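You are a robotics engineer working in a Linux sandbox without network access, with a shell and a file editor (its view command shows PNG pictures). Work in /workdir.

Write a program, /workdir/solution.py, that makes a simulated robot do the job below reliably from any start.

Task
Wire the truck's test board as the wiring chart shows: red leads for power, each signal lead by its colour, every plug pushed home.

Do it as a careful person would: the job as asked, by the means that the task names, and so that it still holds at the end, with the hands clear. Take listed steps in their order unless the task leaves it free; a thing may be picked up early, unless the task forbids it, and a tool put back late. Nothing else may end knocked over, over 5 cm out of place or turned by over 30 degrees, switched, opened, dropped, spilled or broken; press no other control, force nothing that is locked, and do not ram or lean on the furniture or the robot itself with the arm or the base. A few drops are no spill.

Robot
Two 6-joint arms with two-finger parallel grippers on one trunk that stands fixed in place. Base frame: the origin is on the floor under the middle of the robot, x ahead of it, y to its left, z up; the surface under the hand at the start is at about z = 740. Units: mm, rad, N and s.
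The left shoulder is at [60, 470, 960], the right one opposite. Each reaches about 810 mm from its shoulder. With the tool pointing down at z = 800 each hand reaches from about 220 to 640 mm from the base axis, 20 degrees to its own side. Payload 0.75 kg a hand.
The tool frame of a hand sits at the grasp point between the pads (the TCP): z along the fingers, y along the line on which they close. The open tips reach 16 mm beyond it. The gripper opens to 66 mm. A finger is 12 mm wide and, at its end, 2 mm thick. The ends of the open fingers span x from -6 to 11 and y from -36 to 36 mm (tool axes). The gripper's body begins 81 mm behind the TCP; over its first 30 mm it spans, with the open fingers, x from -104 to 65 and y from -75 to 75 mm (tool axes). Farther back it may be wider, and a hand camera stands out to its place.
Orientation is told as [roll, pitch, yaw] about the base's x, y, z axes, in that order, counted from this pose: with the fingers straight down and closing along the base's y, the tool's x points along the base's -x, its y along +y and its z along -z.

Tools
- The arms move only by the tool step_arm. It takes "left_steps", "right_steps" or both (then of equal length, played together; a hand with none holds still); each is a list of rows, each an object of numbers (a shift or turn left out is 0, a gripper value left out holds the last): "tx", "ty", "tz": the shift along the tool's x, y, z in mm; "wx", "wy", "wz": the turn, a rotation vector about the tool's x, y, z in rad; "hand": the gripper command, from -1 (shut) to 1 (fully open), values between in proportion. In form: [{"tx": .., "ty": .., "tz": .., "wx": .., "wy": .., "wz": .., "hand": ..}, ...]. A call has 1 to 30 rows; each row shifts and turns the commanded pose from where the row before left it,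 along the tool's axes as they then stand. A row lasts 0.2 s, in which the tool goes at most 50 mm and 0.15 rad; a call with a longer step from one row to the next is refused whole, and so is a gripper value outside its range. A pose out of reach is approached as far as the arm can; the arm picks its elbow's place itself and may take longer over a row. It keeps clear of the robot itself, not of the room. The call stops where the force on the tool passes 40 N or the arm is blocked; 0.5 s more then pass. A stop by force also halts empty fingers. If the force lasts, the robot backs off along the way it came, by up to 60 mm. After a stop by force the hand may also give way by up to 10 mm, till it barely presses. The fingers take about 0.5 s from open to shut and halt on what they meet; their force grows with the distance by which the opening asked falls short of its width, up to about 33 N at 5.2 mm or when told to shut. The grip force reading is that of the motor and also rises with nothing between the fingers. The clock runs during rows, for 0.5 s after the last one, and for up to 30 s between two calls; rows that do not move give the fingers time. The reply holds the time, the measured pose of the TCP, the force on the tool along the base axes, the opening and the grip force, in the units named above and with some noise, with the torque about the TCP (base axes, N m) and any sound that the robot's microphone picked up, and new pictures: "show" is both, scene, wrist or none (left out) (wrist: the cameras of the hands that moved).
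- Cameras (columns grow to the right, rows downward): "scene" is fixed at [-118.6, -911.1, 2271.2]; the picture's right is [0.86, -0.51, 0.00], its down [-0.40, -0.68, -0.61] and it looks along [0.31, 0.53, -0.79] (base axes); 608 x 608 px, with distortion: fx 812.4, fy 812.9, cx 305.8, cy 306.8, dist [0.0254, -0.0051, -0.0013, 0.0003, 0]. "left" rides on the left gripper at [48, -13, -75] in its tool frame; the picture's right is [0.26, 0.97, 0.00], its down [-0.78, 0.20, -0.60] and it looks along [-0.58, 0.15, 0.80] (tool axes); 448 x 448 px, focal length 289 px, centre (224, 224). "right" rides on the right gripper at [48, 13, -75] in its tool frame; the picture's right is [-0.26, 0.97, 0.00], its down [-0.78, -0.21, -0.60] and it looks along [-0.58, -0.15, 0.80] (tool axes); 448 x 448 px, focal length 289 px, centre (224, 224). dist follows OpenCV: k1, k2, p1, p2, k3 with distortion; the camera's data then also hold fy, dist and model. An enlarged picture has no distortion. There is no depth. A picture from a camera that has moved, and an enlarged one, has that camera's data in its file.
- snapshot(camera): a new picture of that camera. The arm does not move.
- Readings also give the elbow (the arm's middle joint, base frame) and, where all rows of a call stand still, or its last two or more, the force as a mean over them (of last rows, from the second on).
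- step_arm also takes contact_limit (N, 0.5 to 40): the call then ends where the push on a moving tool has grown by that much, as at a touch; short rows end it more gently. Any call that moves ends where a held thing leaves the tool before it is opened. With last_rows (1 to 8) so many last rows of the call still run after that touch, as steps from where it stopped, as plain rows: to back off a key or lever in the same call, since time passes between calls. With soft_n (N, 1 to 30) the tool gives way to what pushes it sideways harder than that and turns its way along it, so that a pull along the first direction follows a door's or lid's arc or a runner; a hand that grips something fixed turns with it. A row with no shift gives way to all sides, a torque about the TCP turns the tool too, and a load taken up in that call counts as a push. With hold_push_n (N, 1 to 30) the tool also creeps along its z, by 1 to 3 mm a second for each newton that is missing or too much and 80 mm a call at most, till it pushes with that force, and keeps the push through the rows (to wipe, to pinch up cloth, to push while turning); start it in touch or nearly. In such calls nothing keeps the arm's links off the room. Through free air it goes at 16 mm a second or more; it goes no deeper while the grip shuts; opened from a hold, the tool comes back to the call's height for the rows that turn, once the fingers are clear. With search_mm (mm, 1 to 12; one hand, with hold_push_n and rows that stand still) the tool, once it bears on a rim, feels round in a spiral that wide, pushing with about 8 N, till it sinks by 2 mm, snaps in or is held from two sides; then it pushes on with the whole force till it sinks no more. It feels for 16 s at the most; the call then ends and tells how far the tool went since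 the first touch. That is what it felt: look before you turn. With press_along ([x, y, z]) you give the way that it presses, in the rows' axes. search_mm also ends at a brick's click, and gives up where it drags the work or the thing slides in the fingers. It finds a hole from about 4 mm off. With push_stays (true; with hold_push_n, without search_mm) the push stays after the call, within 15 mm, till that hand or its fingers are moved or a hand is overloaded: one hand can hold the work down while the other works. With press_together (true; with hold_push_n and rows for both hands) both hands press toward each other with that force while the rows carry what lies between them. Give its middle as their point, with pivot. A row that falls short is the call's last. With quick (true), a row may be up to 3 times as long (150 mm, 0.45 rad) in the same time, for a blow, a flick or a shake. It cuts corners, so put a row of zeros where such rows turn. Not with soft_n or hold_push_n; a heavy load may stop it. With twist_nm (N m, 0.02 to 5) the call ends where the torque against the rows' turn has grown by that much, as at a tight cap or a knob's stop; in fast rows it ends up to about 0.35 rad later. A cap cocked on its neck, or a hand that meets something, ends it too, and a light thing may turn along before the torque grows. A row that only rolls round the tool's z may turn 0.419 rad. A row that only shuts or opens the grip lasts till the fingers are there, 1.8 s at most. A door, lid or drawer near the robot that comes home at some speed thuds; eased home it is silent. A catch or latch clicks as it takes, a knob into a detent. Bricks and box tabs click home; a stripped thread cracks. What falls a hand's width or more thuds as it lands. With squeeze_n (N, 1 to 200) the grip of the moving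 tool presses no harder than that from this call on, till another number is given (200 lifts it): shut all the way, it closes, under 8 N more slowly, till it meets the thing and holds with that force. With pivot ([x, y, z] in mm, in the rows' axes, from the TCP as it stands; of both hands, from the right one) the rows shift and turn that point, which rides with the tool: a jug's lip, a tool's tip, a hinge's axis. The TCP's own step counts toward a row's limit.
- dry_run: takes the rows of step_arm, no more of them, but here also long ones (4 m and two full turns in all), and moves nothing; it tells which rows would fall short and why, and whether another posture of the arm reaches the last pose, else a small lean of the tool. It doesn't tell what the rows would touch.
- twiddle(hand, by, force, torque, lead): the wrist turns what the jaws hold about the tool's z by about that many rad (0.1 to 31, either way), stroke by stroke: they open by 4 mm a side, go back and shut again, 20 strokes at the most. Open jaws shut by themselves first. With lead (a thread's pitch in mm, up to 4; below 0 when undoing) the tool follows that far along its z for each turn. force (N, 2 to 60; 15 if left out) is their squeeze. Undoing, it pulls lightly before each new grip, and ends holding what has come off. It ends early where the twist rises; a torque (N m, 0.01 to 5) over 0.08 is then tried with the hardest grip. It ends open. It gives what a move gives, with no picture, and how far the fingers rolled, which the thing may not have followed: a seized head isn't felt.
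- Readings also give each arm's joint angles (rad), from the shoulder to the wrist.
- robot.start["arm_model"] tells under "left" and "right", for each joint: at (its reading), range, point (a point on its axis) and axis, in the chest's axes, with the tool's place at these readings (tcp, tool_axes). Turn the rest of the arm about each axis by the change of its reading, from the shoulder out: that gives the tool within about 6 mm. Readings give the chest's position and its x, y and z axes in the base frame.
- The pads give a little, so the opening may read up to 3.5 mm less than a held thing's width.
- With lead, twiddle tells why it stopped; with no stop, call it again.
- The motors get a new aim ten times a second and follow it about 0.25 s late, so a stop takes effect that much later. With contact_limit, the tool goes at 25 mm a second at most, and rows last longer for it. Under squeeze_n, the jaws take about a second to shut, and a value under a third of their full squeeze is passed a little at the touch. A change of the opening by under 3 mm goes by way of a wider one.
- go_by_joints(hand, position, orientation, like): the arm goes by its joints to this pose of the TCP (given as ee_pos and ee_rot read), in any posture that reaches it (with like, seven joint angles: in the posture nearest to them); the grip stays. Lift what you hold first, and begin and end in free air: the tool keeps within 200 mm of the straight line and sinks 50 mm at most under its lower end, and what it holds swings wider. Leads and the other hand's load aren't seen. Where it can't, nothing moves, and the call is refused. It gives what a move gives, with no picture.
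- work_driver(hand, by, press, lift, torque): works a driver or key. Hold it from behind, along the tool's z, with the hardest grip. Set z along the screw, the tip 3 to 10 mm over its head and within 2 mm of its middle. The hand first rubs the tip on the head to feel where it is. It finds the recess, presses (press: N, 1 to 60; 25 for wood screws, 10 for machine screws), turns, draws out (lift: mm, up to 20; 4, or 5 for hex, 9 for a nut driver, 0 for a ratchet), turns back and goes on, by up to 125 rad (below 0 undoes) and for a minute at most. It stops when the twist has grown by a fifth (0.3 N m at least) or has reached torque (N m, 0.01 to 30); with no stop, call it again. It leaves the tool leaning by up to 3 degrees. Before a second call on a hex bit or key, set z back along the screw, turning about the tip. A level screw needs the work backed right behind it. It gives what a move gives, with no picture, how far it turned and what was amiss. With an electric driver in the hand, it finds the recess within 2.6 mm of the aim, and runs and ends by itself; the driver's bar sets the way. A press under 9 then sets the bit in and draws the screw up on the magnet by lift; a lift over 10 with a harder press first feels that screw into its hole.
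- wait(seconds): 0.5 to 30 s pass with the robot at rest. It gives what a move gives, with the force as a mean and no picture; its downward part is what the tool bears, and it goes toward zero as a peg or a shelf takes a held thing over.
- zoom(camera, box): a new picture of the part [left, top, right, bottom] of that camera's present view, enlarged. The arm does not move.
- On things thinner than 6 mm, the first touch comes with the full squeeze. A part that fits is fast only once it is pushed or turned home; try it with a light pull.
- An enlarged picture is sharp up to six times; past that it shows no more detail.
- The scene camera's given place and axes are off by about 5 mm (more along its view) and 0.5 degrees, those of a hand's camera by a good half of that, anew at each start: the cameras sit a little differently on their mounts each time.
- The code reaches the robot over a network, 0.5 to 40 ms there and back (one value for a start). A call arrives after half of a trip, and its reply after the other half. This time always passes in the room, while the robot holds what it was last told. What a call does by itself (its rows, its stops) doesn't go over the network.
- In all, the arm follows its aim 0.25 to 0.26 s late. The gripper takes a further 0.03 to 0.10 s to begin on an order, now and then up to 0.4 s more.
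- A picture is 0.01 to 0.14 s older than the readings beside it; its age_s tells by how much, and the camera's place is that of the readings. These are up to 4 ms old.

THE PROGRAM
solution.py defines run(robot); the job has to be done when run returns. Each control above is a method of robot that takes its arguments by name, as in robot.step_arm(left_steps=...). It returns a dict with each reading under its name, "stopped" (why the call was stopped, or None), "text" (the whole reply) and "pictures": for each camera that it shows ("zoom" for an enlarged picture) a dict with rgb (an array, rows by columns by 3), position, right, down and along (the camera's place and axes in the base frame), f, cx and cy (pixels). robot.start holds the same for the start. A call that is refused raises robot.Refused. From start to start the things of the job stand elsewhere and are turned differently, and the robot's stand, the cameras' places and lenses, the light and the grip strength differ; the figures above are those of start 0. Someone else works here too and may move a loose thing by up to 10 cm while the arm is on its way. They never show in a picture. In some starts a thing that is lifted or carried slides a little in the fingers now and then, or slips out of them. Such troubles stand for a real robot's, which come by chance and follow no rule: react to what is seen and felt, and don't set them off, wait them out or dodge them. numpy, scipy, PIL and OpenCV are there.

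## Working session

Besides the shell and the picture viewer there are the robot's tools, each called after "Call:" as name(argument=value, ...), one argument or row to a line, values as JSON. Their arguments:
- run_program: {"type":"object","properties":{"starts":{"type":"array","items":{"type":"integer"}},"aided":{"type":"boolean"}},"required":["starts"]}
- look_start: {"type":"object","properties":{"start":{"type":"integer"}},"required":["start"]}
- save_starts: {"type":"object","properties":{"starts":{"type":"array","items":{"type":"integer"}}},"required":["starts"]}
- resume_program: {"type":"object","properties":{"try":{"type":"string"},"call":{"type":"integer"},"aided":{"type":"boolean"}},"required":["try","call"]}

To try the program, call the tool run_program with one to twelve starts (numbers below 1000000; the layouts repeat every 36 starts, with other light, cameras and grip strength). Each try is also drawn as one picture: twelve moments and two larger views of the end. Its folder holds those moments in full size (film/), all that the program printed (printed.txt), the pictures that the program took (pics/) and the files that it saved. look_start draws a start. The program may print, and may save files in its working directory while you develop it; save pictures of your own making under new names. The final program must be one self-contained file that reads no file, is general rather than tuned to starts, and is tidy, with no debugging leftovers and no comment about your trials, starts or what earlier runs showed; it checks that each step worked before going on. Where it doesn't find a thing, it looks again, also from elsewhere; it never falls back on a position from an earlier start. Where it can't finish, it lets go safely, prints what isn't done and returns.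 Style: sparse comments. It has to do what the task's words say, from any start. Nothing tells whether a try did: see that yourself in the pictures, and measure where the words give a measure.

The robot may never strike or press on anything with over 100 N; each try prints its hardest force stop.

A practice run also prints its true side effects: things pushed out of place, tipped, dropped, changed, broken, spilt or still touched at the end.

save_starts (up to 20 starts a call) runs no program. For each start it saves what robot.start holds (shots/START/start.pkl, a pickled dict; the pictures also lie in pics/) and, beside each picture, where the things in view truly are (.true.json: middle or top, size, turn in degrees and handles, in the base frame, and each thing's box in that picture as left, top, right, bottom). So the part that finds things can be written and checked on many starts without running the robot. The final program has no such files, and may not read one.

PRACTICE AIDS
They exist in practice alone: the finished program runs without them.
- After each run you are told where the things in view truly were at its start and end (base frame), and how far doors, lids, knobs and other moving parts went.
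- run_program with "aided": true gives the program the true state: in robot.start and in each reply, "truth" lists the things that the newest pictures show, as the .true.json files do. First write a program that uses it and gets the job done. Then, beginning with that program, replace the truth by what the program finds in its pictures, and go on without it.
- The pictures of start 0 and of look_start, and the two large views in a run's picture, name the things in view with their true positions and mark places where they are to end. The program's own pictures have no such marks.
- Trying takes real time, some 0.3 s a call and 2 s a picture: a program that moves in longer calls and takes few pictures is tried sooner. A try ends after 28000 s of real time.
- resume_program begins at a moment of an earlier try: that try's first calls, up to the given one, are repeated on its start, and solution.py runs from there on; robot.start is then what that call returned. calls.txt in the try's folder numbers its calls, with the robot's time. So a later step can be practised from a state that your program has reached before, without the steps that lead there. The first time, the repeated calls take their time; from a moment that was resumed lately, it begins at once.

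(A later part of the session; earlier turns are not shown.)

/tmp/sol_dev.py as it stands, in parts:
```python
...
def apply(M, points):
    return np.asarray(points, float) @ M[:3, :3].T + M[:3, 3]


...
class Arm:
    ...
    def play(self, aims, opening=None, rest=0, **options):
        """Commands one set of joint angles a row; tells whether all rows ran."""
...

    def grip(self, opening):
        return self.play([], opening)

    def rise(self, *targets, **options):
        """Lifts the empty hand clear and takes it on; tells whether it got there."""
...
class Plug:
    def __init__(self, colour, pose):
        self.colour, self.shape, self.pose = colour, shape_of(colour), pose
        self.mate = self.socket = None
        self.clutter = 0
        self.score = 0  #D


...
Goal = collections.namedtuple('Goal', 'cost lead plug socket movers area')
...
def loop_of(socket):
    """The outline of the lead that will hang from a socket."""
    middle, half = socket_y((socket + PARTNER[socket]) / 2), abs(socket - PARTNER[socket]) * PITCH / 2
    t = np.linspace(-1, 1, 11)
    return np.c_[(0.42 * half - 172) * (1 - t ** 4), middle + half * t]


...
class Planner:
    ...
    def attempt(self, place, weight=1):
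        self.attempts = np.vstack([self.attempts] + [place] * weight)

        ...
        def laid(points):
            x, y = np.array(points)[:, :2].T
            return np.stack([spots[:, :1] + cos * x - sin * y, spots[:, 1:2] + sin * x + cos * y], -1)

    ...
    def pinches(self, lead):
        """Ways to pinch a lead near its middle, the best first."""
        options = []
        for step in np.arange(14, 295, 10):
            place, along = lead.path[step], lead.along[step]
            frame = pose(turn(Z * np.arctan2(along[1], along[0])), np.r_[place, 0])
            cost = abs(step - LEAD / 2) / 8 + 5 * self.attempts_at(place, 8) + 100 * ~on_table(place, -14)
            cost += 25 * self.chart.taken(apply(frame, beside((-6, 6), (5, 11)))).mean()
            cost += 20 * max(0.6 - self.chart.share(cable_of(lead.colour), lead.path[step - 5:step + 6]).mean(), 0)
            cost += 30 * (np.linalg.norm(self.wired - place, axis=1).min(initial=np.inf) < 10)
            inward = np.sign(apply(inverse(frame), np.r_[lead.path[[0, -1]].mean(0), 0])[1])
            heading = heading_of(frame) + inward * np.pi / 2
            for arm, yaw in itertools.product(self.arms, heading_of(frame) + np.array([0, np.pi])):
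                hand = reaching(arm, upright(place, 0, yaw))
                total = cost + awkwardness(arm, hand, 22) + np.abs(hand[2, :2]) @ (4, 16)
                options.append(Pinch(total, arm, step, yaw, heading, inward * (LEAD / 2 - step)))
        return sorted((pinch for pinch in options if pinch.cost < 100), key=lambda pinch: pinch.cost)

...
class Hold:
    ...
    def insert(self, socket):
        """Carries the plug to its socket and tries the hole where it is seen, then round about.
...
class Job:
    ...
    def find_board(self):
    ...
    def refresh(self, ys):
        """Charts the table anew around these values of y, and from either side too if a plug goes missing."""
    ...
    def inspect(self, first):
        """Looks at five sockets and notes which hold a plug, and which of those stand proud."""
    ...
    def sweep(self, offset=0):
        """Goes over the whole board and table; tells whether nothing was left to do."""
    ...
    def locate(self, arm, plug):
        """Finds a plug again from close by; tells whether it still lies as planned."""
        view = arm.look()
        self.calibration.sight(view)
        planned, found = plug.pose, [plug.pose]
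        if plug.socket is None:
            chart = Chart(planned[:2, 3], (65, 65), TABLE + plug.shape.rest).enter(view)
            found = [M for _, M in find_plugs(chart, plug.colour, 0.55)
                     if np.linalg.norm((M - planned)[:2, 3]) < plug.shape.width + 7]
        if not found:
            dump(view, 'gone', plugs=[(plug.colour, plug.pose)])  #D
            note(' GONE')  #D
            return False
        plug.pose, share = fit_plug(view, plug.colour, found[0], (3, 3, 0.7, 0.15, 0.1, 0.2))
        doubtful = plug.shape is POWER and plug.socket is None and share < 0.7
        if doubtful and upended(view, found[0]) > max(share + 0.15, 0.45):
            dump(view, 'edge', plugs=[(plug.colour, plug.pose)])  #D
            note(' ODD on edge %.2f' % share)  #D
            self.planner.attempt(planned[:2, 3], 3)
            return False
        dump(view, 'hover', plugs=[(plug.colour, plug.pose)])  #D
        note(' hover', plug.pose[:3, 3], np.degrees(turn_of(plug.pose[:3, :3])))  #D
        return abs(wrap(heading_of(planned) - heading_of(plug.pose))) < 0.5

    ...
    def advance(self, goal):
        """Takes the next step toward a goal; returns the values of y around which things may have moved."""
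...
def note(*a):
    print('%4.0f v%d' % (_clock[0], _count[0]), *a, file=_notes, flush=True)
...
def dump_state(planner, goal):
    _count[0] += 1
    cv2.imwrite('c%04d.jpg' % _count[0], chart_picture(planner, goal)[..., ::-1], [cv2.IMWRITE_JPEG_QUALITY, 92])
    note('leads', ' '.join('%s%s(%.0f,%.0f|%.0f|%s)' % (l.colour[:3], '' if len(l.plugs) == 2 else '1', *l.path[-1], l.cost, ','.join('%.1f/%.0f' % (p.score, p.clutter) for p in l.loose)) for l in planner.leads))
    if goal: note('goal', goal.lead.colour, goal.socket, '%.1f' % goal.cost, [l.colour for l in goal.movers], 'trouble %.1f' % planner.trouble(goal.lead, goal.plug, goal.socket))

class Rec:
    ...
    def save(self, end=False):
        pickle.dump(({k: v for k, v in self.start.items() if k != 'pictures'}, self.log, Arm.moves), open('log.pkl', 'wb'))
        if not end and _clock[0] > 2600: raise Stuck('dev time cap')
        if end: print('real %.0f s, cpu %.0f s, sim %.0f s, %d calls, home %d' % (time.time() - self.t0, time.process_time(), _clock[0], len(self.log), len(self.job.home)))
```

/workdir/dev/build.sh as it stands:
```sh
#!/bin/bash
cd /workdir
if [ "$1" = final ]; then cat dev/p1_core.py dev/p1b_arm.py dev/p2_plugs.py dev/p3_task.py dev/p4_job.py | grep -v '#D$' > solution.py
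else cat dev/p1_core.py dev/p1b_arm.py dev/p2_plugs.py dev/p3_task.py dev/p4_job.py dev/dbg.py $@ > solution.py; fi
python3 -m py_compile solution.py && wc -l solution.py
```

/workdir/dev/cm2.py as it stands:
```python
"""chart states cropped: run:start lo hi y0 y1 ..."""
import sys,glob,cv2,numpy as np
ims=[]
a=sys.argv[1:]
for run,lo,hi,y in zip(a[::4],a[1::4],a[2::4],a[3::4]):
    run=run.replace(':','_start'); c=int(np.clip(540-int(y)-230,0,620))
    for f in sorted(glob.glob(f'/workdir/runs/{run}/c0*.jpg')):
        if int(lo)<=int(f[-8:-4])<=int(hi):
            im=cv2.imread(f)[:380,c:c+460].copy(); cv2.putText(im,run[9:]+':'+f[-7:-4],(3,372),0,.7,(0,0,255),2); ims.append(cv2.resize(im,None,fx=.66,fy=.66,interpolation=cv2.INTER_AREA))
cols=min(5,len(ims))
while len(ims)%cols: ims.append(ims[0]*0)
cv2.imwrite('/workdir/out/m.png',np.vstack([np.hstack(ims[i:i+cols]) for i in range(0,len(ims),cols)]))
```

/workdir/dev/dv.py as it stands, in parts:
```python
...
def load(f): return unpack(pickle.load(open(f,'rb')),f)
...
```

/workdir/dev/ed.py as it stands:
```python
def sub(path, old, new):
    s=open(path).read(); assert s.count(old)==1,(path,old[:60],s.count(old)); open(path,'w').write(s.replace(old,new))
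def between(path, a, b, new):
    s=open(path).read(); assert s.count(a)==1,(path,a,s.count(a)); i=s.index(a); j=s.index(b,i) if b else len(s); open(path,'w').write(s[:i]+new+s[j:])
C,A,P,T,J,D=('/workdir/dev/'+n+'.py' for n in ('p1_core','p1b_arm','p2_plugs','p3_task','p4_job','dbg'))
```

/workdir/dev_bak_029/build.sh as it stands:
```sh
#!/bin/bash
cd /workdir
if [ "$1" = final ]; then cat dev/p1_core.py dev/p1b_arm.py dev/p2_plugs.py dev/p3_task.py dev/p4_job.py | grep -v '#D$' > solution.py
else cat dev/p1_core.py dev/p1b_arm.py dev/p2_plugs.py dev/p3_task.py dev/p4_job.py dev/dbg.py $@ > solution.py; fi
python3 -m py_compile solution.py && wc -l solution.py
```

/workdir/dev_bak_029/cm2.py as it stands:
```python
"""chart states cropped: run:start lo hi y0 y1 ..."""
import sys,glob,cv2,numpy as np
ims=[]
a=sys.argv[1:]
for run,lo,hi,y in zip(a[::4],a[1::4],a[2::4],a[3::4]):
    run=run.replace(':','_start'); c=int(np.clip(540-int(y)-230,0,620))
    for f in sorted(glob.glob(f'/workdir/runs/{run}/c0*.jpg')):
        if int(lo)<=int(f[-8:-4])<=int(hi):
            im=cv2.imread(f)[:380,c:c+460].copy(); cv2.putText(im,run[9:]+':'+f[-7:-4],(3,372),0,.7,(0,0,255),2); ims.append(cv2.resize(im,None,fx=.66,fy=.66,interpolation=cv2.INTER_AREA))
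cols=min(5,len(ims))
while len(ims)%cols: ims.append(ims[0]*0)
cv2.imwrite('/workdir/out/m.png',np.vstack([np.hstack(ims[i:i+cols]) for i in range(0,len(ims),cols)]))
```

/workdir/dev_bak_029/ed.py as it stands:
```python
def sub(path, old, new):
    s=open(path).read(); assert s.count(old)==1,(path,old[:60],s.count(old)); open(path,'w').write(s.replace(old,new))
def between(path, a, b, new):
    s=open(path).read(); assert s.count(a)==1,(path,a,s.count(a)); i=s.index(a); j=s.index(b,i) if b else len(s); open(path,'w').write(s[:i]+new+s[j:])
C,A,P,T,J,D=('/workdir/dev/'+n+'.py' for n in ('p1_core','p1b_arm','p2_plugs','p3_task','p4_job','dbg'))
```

View /workdir/out/m.png

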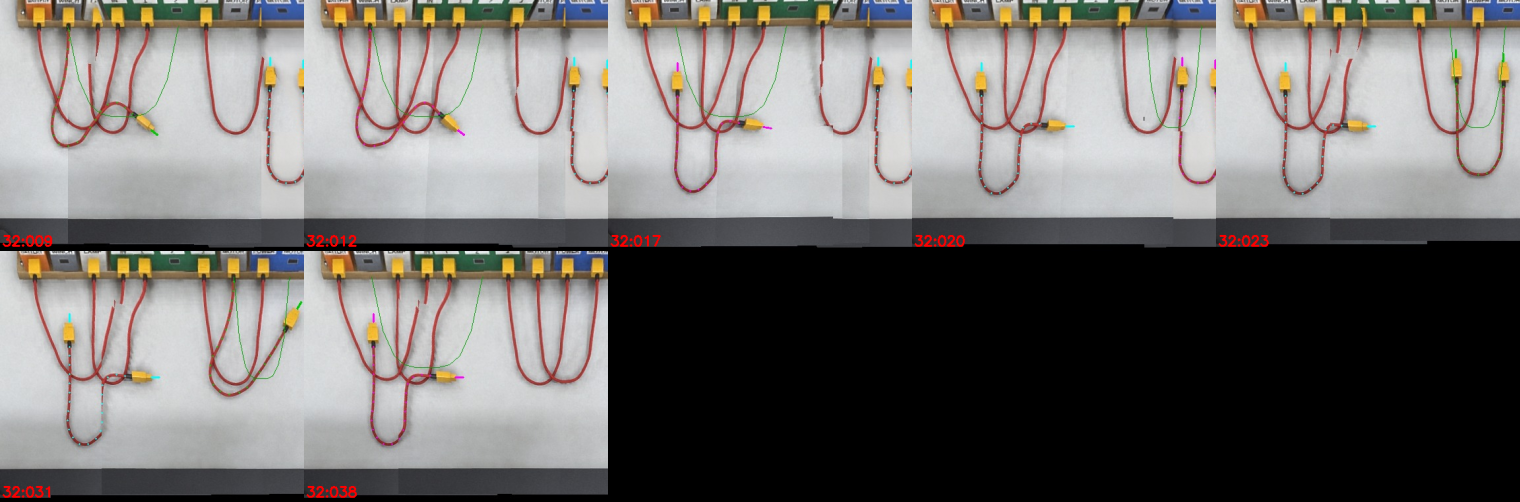

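```bash
cd /workdir; python3 dev/n.py 031 590 634 full | grep -v " sight" | cut -c1-420; python3 dev/n.py 031 754 800 full | grep -v " sight\|leads" | cut -c1-200; python3 dev/dv.py 31:32 18,25-26,39-42 raw
```

```text
== 031_start32
590 v16 survey 305 2
590 v17 leads yel(-107,354|22|1.5/0,1.5/0) yel(-98,51|17|1.5/0,1.5/22) ora(-160,-282|25|1.5/3,1.5/2) gre(-79,-125|22|1.5/0,1.5/0) blu(-150,-32|11|1.4/0,1.4/0) pur(-82,-375|28|1.5/0,1.5/0) bla(-56,-278|22|1.5/0,1.5/0)
590 v17 goal yellow 1 17.0 ['yellow'] trouble inf
590 v17 shift cost 9.4
590 v17 PLAN shift yellow [-106.9 354.3] for yellow 1 1 ('left', 194) to [-90 180 0.3]
608 v18 cable 0.90 -1.0
611 v18 height 2.1 [0.5 -0.2 1.1]
612 v18 height -0.5 [-0.1 -0.2 3.6]
613 v18 height -0.6 [-1.6 1.2 13.3]
613 v18 down [-0.5 -0.6 -0.6] [-1.6 1.2 13.3] tilt 0.01
613 v18 STOP left stopped in row 1 (left hand): the force on the tool passed its limit at 40 N (the readings are from after the stop); the commanded pose is now the measured one [] [0.5 0.3 2.5 0.1 0.5 0.4] [-1.1 -0.2 6.2]
615 v18 pinched 5.8
627 v18 laid 5.8
== 031_start32
754 v37 survey 77 2
754 v38 goal yellow 5 19.4 ['yellow'] trouble inf
754 v38 shift cost 10.8
754 v38 PLAN shift yellow [-149.1 267.7] for yellow 5 1 ('left', 154) to [-110 200 0]
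772 v39 cable 0.90 1.0
776 v39 height 5.7 [0.7 -0.1 1.6]
776 v39 height 2.1 [1.3 -0.3 1.4]
777 v39 height 1.7 [1.4 1.6 14.9]
777 v39 down [-3 1.1 1.7] [1.4 1.6 14.9] tilt 0.22
778 v39 height 0.9 [1.6 1.3 10.8]
778 v39 down [-2.9 1.2 0.9] [1.6 1.3 10.8] tilt 0.22
780 v39 pinched 2.7
791 v39 laid 2.7
798 v40 survey 251 2
```

View /workdir/out/m.png

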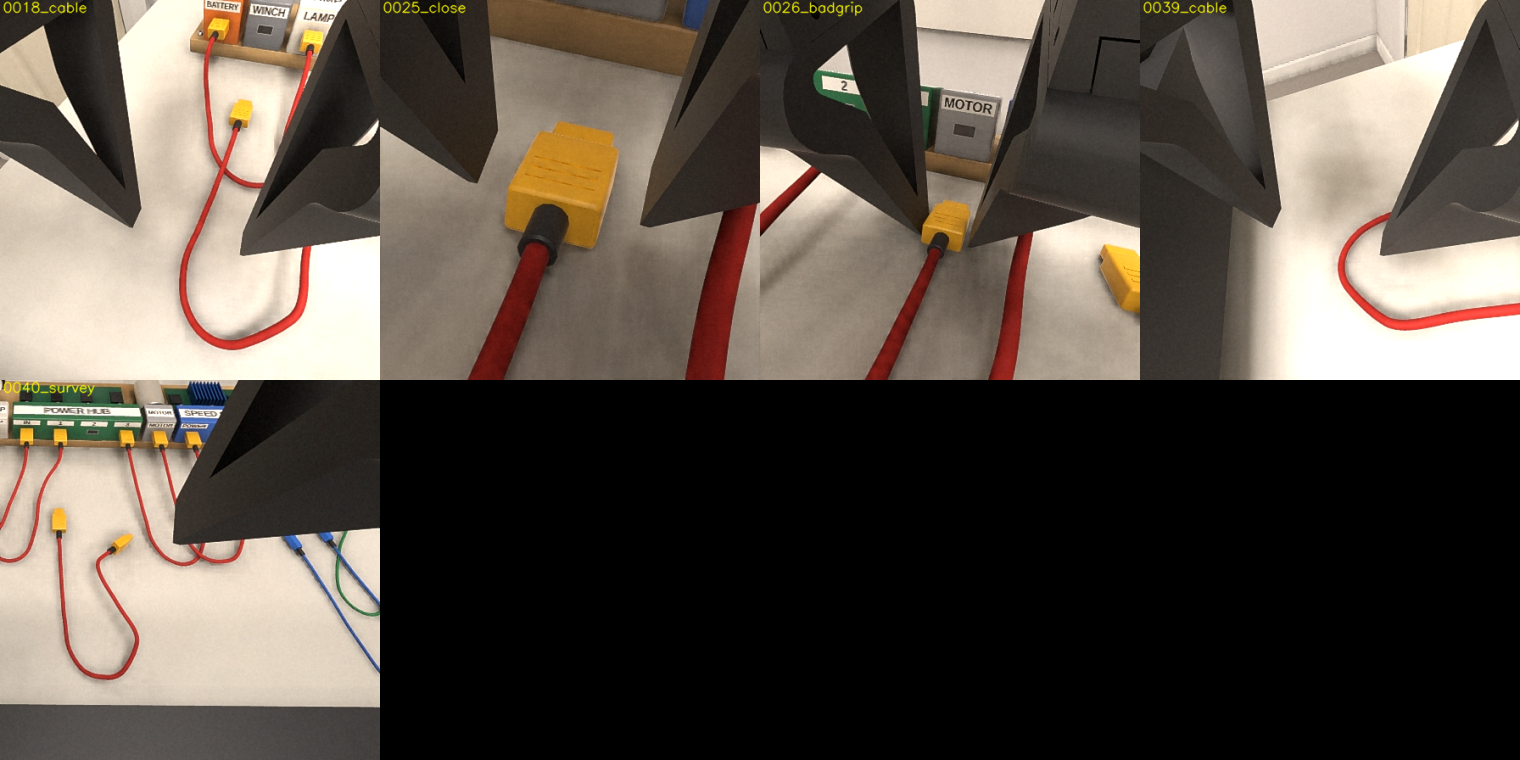

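```bash
cd /workdir; cat > /tmp/e5.py <<'EOF'
import sys; sys.path.insert(0,'/workdir/dev')
from ed import *
sub(A,'''    def grip(self, opening):
        return self.play([], opening)
''','''    def grip(self, opening):
        """A stop by force halts the fingers, so they are then told once more."""
        return self.play([], opening) or self.play([], opening)
''')
sub(P,"        self.clutter = 0\n","        self.clutter, self.on_edge = 0, False\n")
sub(J,"            self.planner.attempt(planned[:2, 3], 3)\n","            self.planner.attempt(planned[:2, 3], 3)\n            plug.on_edge = True\n")
sub(T,'''        """Ways to pinch a lead near its middle, the best first."""
        options = []
''','''        """Ways to pinch a lead near its middle, the best first. One with a plug on edge is to be turned over."""
        options, over = [], -1 if any(plug.on_edge for plug in lead.plugs) else 1
''')
sub(T,"inward = np.sign(apply(","inward = over * np.sign(apply(")
EOF
python3 /tmp/e5.py; dev/build.sh; cp solution.py /tmp/sol_dev.py; python3 - <<'EOF'
import pickle,sys,numpy as np
st=pickle.load(open('/workdir/runs/028_start32/log.pkl','rb'))[0]
keep={k:np.array(st[k]).tolist() if k!='arm_model' else {n:{a:np.array(b).tolist() for a,b in m.items()} for n,m in st[k].items()} for k in ('arm_model','chest position')}
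open('/workdir/solution.py','a').write('''

def run(robot):
    cv2.setNumThreads(1)
    now = robot.wait(seconds=0.5)
    robot = Rec(robot); robot.start = dict(now, **%r)
    job = Job(robot); robot.job = job; P = job.planner
    job.find_board()
    job.tried = set(range(10))
    job.inspect(0); job.inspect(5); job.proud.clear(); job.tried = set(job.home)
    job.sweep()
    for flip in (1, 0, 1, 0, 1, 1):
        lead = next(l for l in P.leads if l.colour == 'yellow')
        for p in lead.plugs: p.on_edge = bool(flip)
        goal = Goal(0, lead, lead.plugs[0], 5, {lead}, loop_of(5)); dump_state(P, goal)
        P.laid.clear(); P.attempts = np.zeros((0, 2))
        job.refresh(job.advance(goal))
        note('FLIP', flip)
    dump_state(P, None)
    robot.save(True)
'''%keep)
EOF
tail -3 runs/031_start32/calls.txt
```

```text
2105 solution.py
472 798.2 s step_arm
473 798.3 s zoom
474 798.3 s zoom
```

Call:
resume_program(
  try="031_start32",
  call=472,
)

```text
start 32: the program ran to its end; ended at 1031 s after 104 calls; force stops 2, the hardest at 40 N; side effects: power lead is still touched; picture: runs/032_start32/film.png
truly, at the start (base frame, mm): red power lead middle [359.0, 399.0, 743.0]; power plug middle [454.0, 401.0, 744.0], turned -102.0 degrees; power plug middle [445.0, 360.0, 744.0], turned -102.0 degrees; red power lead middle [355.0, 281.0, 743.0]; power plug middle [445.0, 269.0, 744.0], turned -101.0 degrees; power plug middle [437.0, 228.0, 744.0], turned -101.0 degrees; red power lead middle [282.0, 196.0, 743.0]; power plug middle [366.0, 240.0, 744.0], turned -75.0 degrees; power plug middle [377.0, 199.0, 744.0], turned -75.0 degrees; red power lead middle [357.0, 39.0, 743.0]; power plug middle [453.0, 39.0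, 744.0], turned -103.0 degrees; power plug middle [443.0, -2.0, 744.0], turned -103.0 degrees; red power lead middle [353.0, 121.0, 743.0]; power plug middle [435.0, 169.0, 744.0], turned -73.0 degrees; power plug middle [447.0, 129.0, 744.0], turned -73.0 degrees; black signal lead middle [351.0, -263.0, 742.0]
truly, at the end (base frame, mm): red power lead middle [386.0, 326.0, 759.0]; power plug middle [474.0, 389.0, 772.0], turned -90.0 degrees; power plug middle [474.0, 263.0, 772.0], turned -90.0 degrees; red power lead middle [386.0, 274.0, 758.0]; power plug middle [475.0, 305.0, 772.0], turned -90.0 degrees; power plug middle [475.0, 221.0, 772.0], turned -90.0 degrees; red power lead middle [222.0, 208.0, 764.0]; power plug middle [270.0, 301.0, 746.0], turned 148.0 degrees; power plug middle [298.0, 190.0, 749.0], turned 33.0 degrees; red power lead middle [384.0, 53.0, 760.0]; power plug middle [474.0, 95.0, 772.0], turned -90.0 degrees; power plug middle [475.0, 11.0, 772.0], turned -90.0 degrees; red power lead middle [384.0, 94.0, 758.0]; power plug middle [475.0, 137.0, 772.0], turned -90.0 degrees; power plug middle [475.0, 53.0, 772.0], turned -90.0 degrees; black signal lead middle [351.0, -263.0, 742.0]
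real 303 s, cpu 81 s, sim 1031 s, 103 calls, home 8
```

```bash
cd /workdir; cp /tmp/sol_dev.py solution.py; python3 dev/n.py 032 0 9999 full | grep "PLAN\|STOP\|cost\|pinched\|laid\|FLIP\| down" | cut -c1-170; python3 dev/cm2.py 032:32 0 999 230
```

```text
836 v9 shift cost 9.9
836 v9 PLAN shift yellow [-136.1 234.1] for yellow 5 1 ('left', 114) to [-90 180 0.3]
857 v10 down [0 0.3 -0.7] [0.1 0.7 8.1] tilt -0.02
859 v10 pinched 1.2
872 v10 laid 1.2
880 v11 FLIP 1
880 v12 shift cost 9.9
880 v12 PLAN shift yellow [-163.2 157.7] for yellow 5 1 ('left', 94) to [-70 190 0]
902 v14 FLIP 0
902 v15 shift cost 8.5
902 v15 PLAN shift yellow [-163.6 157.3] for yellow 5 1 ('left', 124) to [-100 170 0.3]
923 v16 down [-1.8 0 -0.8] [-0.2 0.4 7.2] tilt 0.01
925 v16 pinched 2.9
938 v16 laid 2.9
946 v17 FLIP 1
946 v18 shift cost 11.9
946 v18 PLAN shift yellow [-375.9 -22.2] for yellow 5 1 ('left', 84) to [-100 180 -0.3]
964 v19 down [-0.3 0.1 -1.2] [-0.9 0.8 5.4] tilt 0.00
966 v19 pinched 2.4
977 v19 laid 2.4
987 v21 FLIP 0
987 v22 shift cost 17.2
987 v22 PLAN shift yellow [-376.5 322.6] for yellow 5 1 ('left', 84) to [-90 200 -0.3]
1010 v24 FLIP 1
1010 v25 shift cost 20.6
1010 v25 PLAN shift yellow [-375.2 51.6] for yellow 5 1 ('left', 84) to [-60 190 -0.9]
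1031 v28 FLIP 1
```

View /workdir/out/m.png

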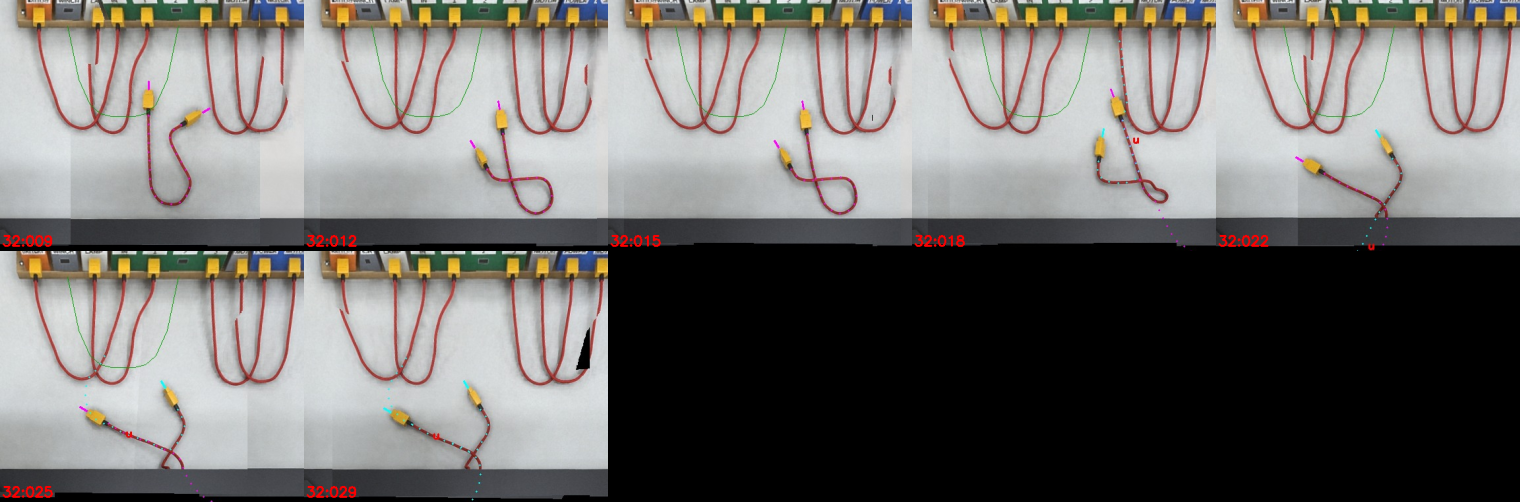

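```bash
cd /workdir; cat > /tmp/e6.py <<'EOF'
import sys; sys.path.insert(0,'/workdir/dev')
from ed import *
sub(P,"        self.clutter, self.on_edge = 0, False\n","        self.clutter = 0\n")
sub(J,"            plug.on_edge = True\n","")
sub(T,'''the best first. One with a plug on edge is to be turned over."""
        options, over = [], -1 if any(plug.on_edge for plug in lead.plugs) else 1
''','''the best first."""
        options = []
''')
sub(T,"inward = over * np.sign(apply(","inward = np.sign(apply(")
EOF
python3 /tmp/e6.py; dev/build.sh; python3 dev/n.py 028:32 | cut -c1-700;  python3 dev/n.py 028:32 0 505 full | grep "PLAN shift" | cut -c1-170; python3 dev/cm2.py 028:32 0 72 290
```

```text
2104 solution.py
== 028_start32
26 v5 S:yel* | 64 v8 S:yel* | 101 v11 S:yel* !REACH | 142 v14 S:yel* | 182 v17 yel4 | 219 v24 yel2 ok2 | 269 v33 yel3 | 307 v40 yel0 | 348 v47 S:yel* | 396 v51 yel8 | 433 v58 yel6 | 468 v65 yel1 | 504 v72 yel5 --0 | 526 v76 yel5 --0 !GONE | 544 v79 yel5 --0 !BAD GRIP 8.0x2 | 572 v85 yel5 --0 !BAD GRIP 8.0x2 | 601 v91 yel5 --0 !BAD GRIP 7.8 !BAD GRIP 8.0 | 628 v97 yel5 --0 | 648 v101 yel5 --0 !BAD GRIP 8.0x2 | 676 v107 yel5 --0 !BAD GRIP 7.8 !BAD GRIP 8.0 | 704 v113 yel5 --0 !BAD GRIP 8.0x2 | 732 v119 yel5 --0 !BAD GRIP 8.0 !BAD GRIP 7.8 | 759 v125 yel5 --0 !BAD GRIP 5.4 !BAD GRIP 5.3 | 785 v131 yel5 --0 !BAD GRIP 5.8 !BAD GRIP 5.1 | 812 v137 yel5 --0 !BAD GRIP 3.1 !BAD GRIP 0.0 | 840 v143 ye
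26 v5 PLAN shift yellow [-57.9 132.6] for yellow 7 1 ('left', 154) to [-120 150 0.3]
64 v8 PLAN shift yellow [-49.3 53.7] for yellow 8 1 ('left', 154) to [-80 20 0]
101 v11 PLAN shift yellow [-104.1 52.4] for yellow 8 1 ('right', 154) to [-80 20 0]
142 v14 PLAN shift yellow [-127.9 203.1] for yellow 4 1 ('left', 174) to [-170 220 0.9]
348 v47 PLAN shift yellow [-160.3 105.9] for yellow 1 1 ('left', 194) to [-160 410 0.9]
```

View /workdir/out/m.png

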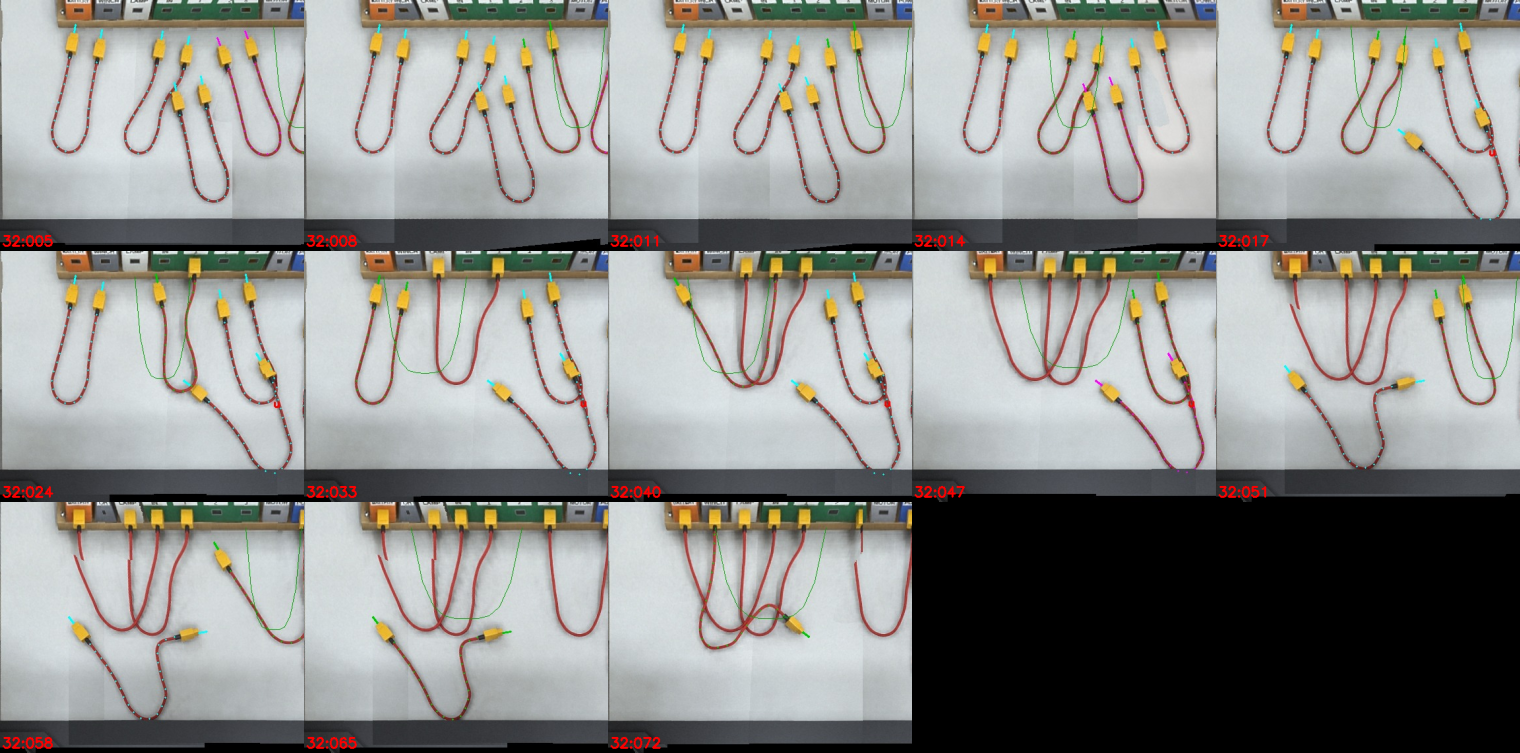

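```bash
cd /workdir; for r in 027 028 029; do echo $r; grep -h "PLAN shift yellow" runs/${r}_*/notes.txt | grep -o "', [0-9]*)" | tr -dc '0-9\n' | awk '{d=$1-154; if(d<0)d=-d; c[d]++} END{for(k in c) printf "%d:%d ",k,c[k]; print ""}'; done; grep -B1 "PLAN shift yellow" runs/029_*/notes.txt | grep -v "', 154)" | grep "PLAN" | cut -c6-150
```

```text
027
0:33 10:5 20:6 30:2 70:2 
028
0:45 10:8 20:5 30:5 40:6 50:4 60:4 70:3 90:1 
029
0:13 10:8 20:9 30:2 
029_start104/notes.txt:  24 v5 PLAN shift yellow [-67.1 172.6] for yellow 7 1 ('left', 144) to [-170.   130.    -0.9]
029_start126/notes.txt:  24 v5 PLAN shift yellow [-100.3  419.5] for yellow 3 1 ('left', 134) to [-190.   320.    -1.2]
029_start126/notes.txt: 223 v39 PLAN shift yellow [-98.8 263.5] for yellow 4 1 ('left', 164) to [-80. 200.   0.]
029_start126/notes.txt: 369 v60 PLAN shift yellow [-74.4 -14.1] for yellow 8 2 ('left', 144) to [-80. 370.   0.]
029_start126/notes.txt: 532 v82 PLAN shift yellow [-126.5  289.6] for yellow 7 1 ('left', 184) to [-70.    0.   -0.6]
029_start32/notes.txt:  24 v5 PLAN shift yellow [-68.9 172.5] for yellow 7 1 ('left', 144) to [-170.   130.    -0.9]
029_start48/notes.txt: 396 v68 PLAN shift yellow [-218.1  342.7] for yellow 0 1 ('left', 174) to [-100.   400.    -0.3]
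029_start54/notes.txt:  25 v5 PLAN shift yellow [-103.5  377.6] for yellow 3 1 ('left', 174) to [-190.   320.    -1.2]
029_start54/notes.txt: 220 v39 PLAN shift yellow [-110.8  190.1] for yellow 5 1 ('left', 144) to [-60.  180.   -0.3]
029_start54/notes.txt: 368 v60 PLAN shift yellow [-129.9  223. ] for yellow 5 1 ('left', 184) to [-70.  360.    0.3]
029_start54/notes.txt: 480 v77 PLAN shift yellow [-76.3 -13.9] for yellow 7 2 ('right', 134) to [-80.  140.    0.3]
029_start68/notes.txt:  25 v5 PLAN shift yellow [-58.3  12.4] for yellow 8 1 ('left', 174) to [-170.    10.    -0.9]
029_start68/notes.txt: 141 v22 PLAN shift yellow [-134.7  245.6] for yellow 4 1 ('left', 134) to [-120.   180.    -0.6]
029_start68/notes.txt: 327 v53 PLAN shift yellow [-216.9  159. ] for yellow 5 1 ('left', 144) to [-70.  370.    0.3]
029_start68/notes.txt: 676 v110 PLAN shift yellow [-107.   105.9] for yellow 7 1 ('right', 144) to [-60.   80.    0.3]
029_start90/notes.txt:  25 v5 PLAN shift yellow [-101.2  418.7] for yellow 3 1 ('left', 134) to [-190.   320.    -1.2]
029_start90/notes.txt: 319 v55 PLAN shift yellow [-74.8 -12.5] for yellow 7 2 ('right', 134) to [-80.  140.    0.3]
029_start90/notes.txt: 366 v58 PLAN shift yellow [-113.1  133.7] for yellow 8 2 ('left', 164) to [-170.   130.    -0.9]
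029_start90/notes.txt: 610 v86 PLAN shift yellow [-99.4 111.8] for yellow 7 1 ('left', 134) to [-80. 100.   0.]
```

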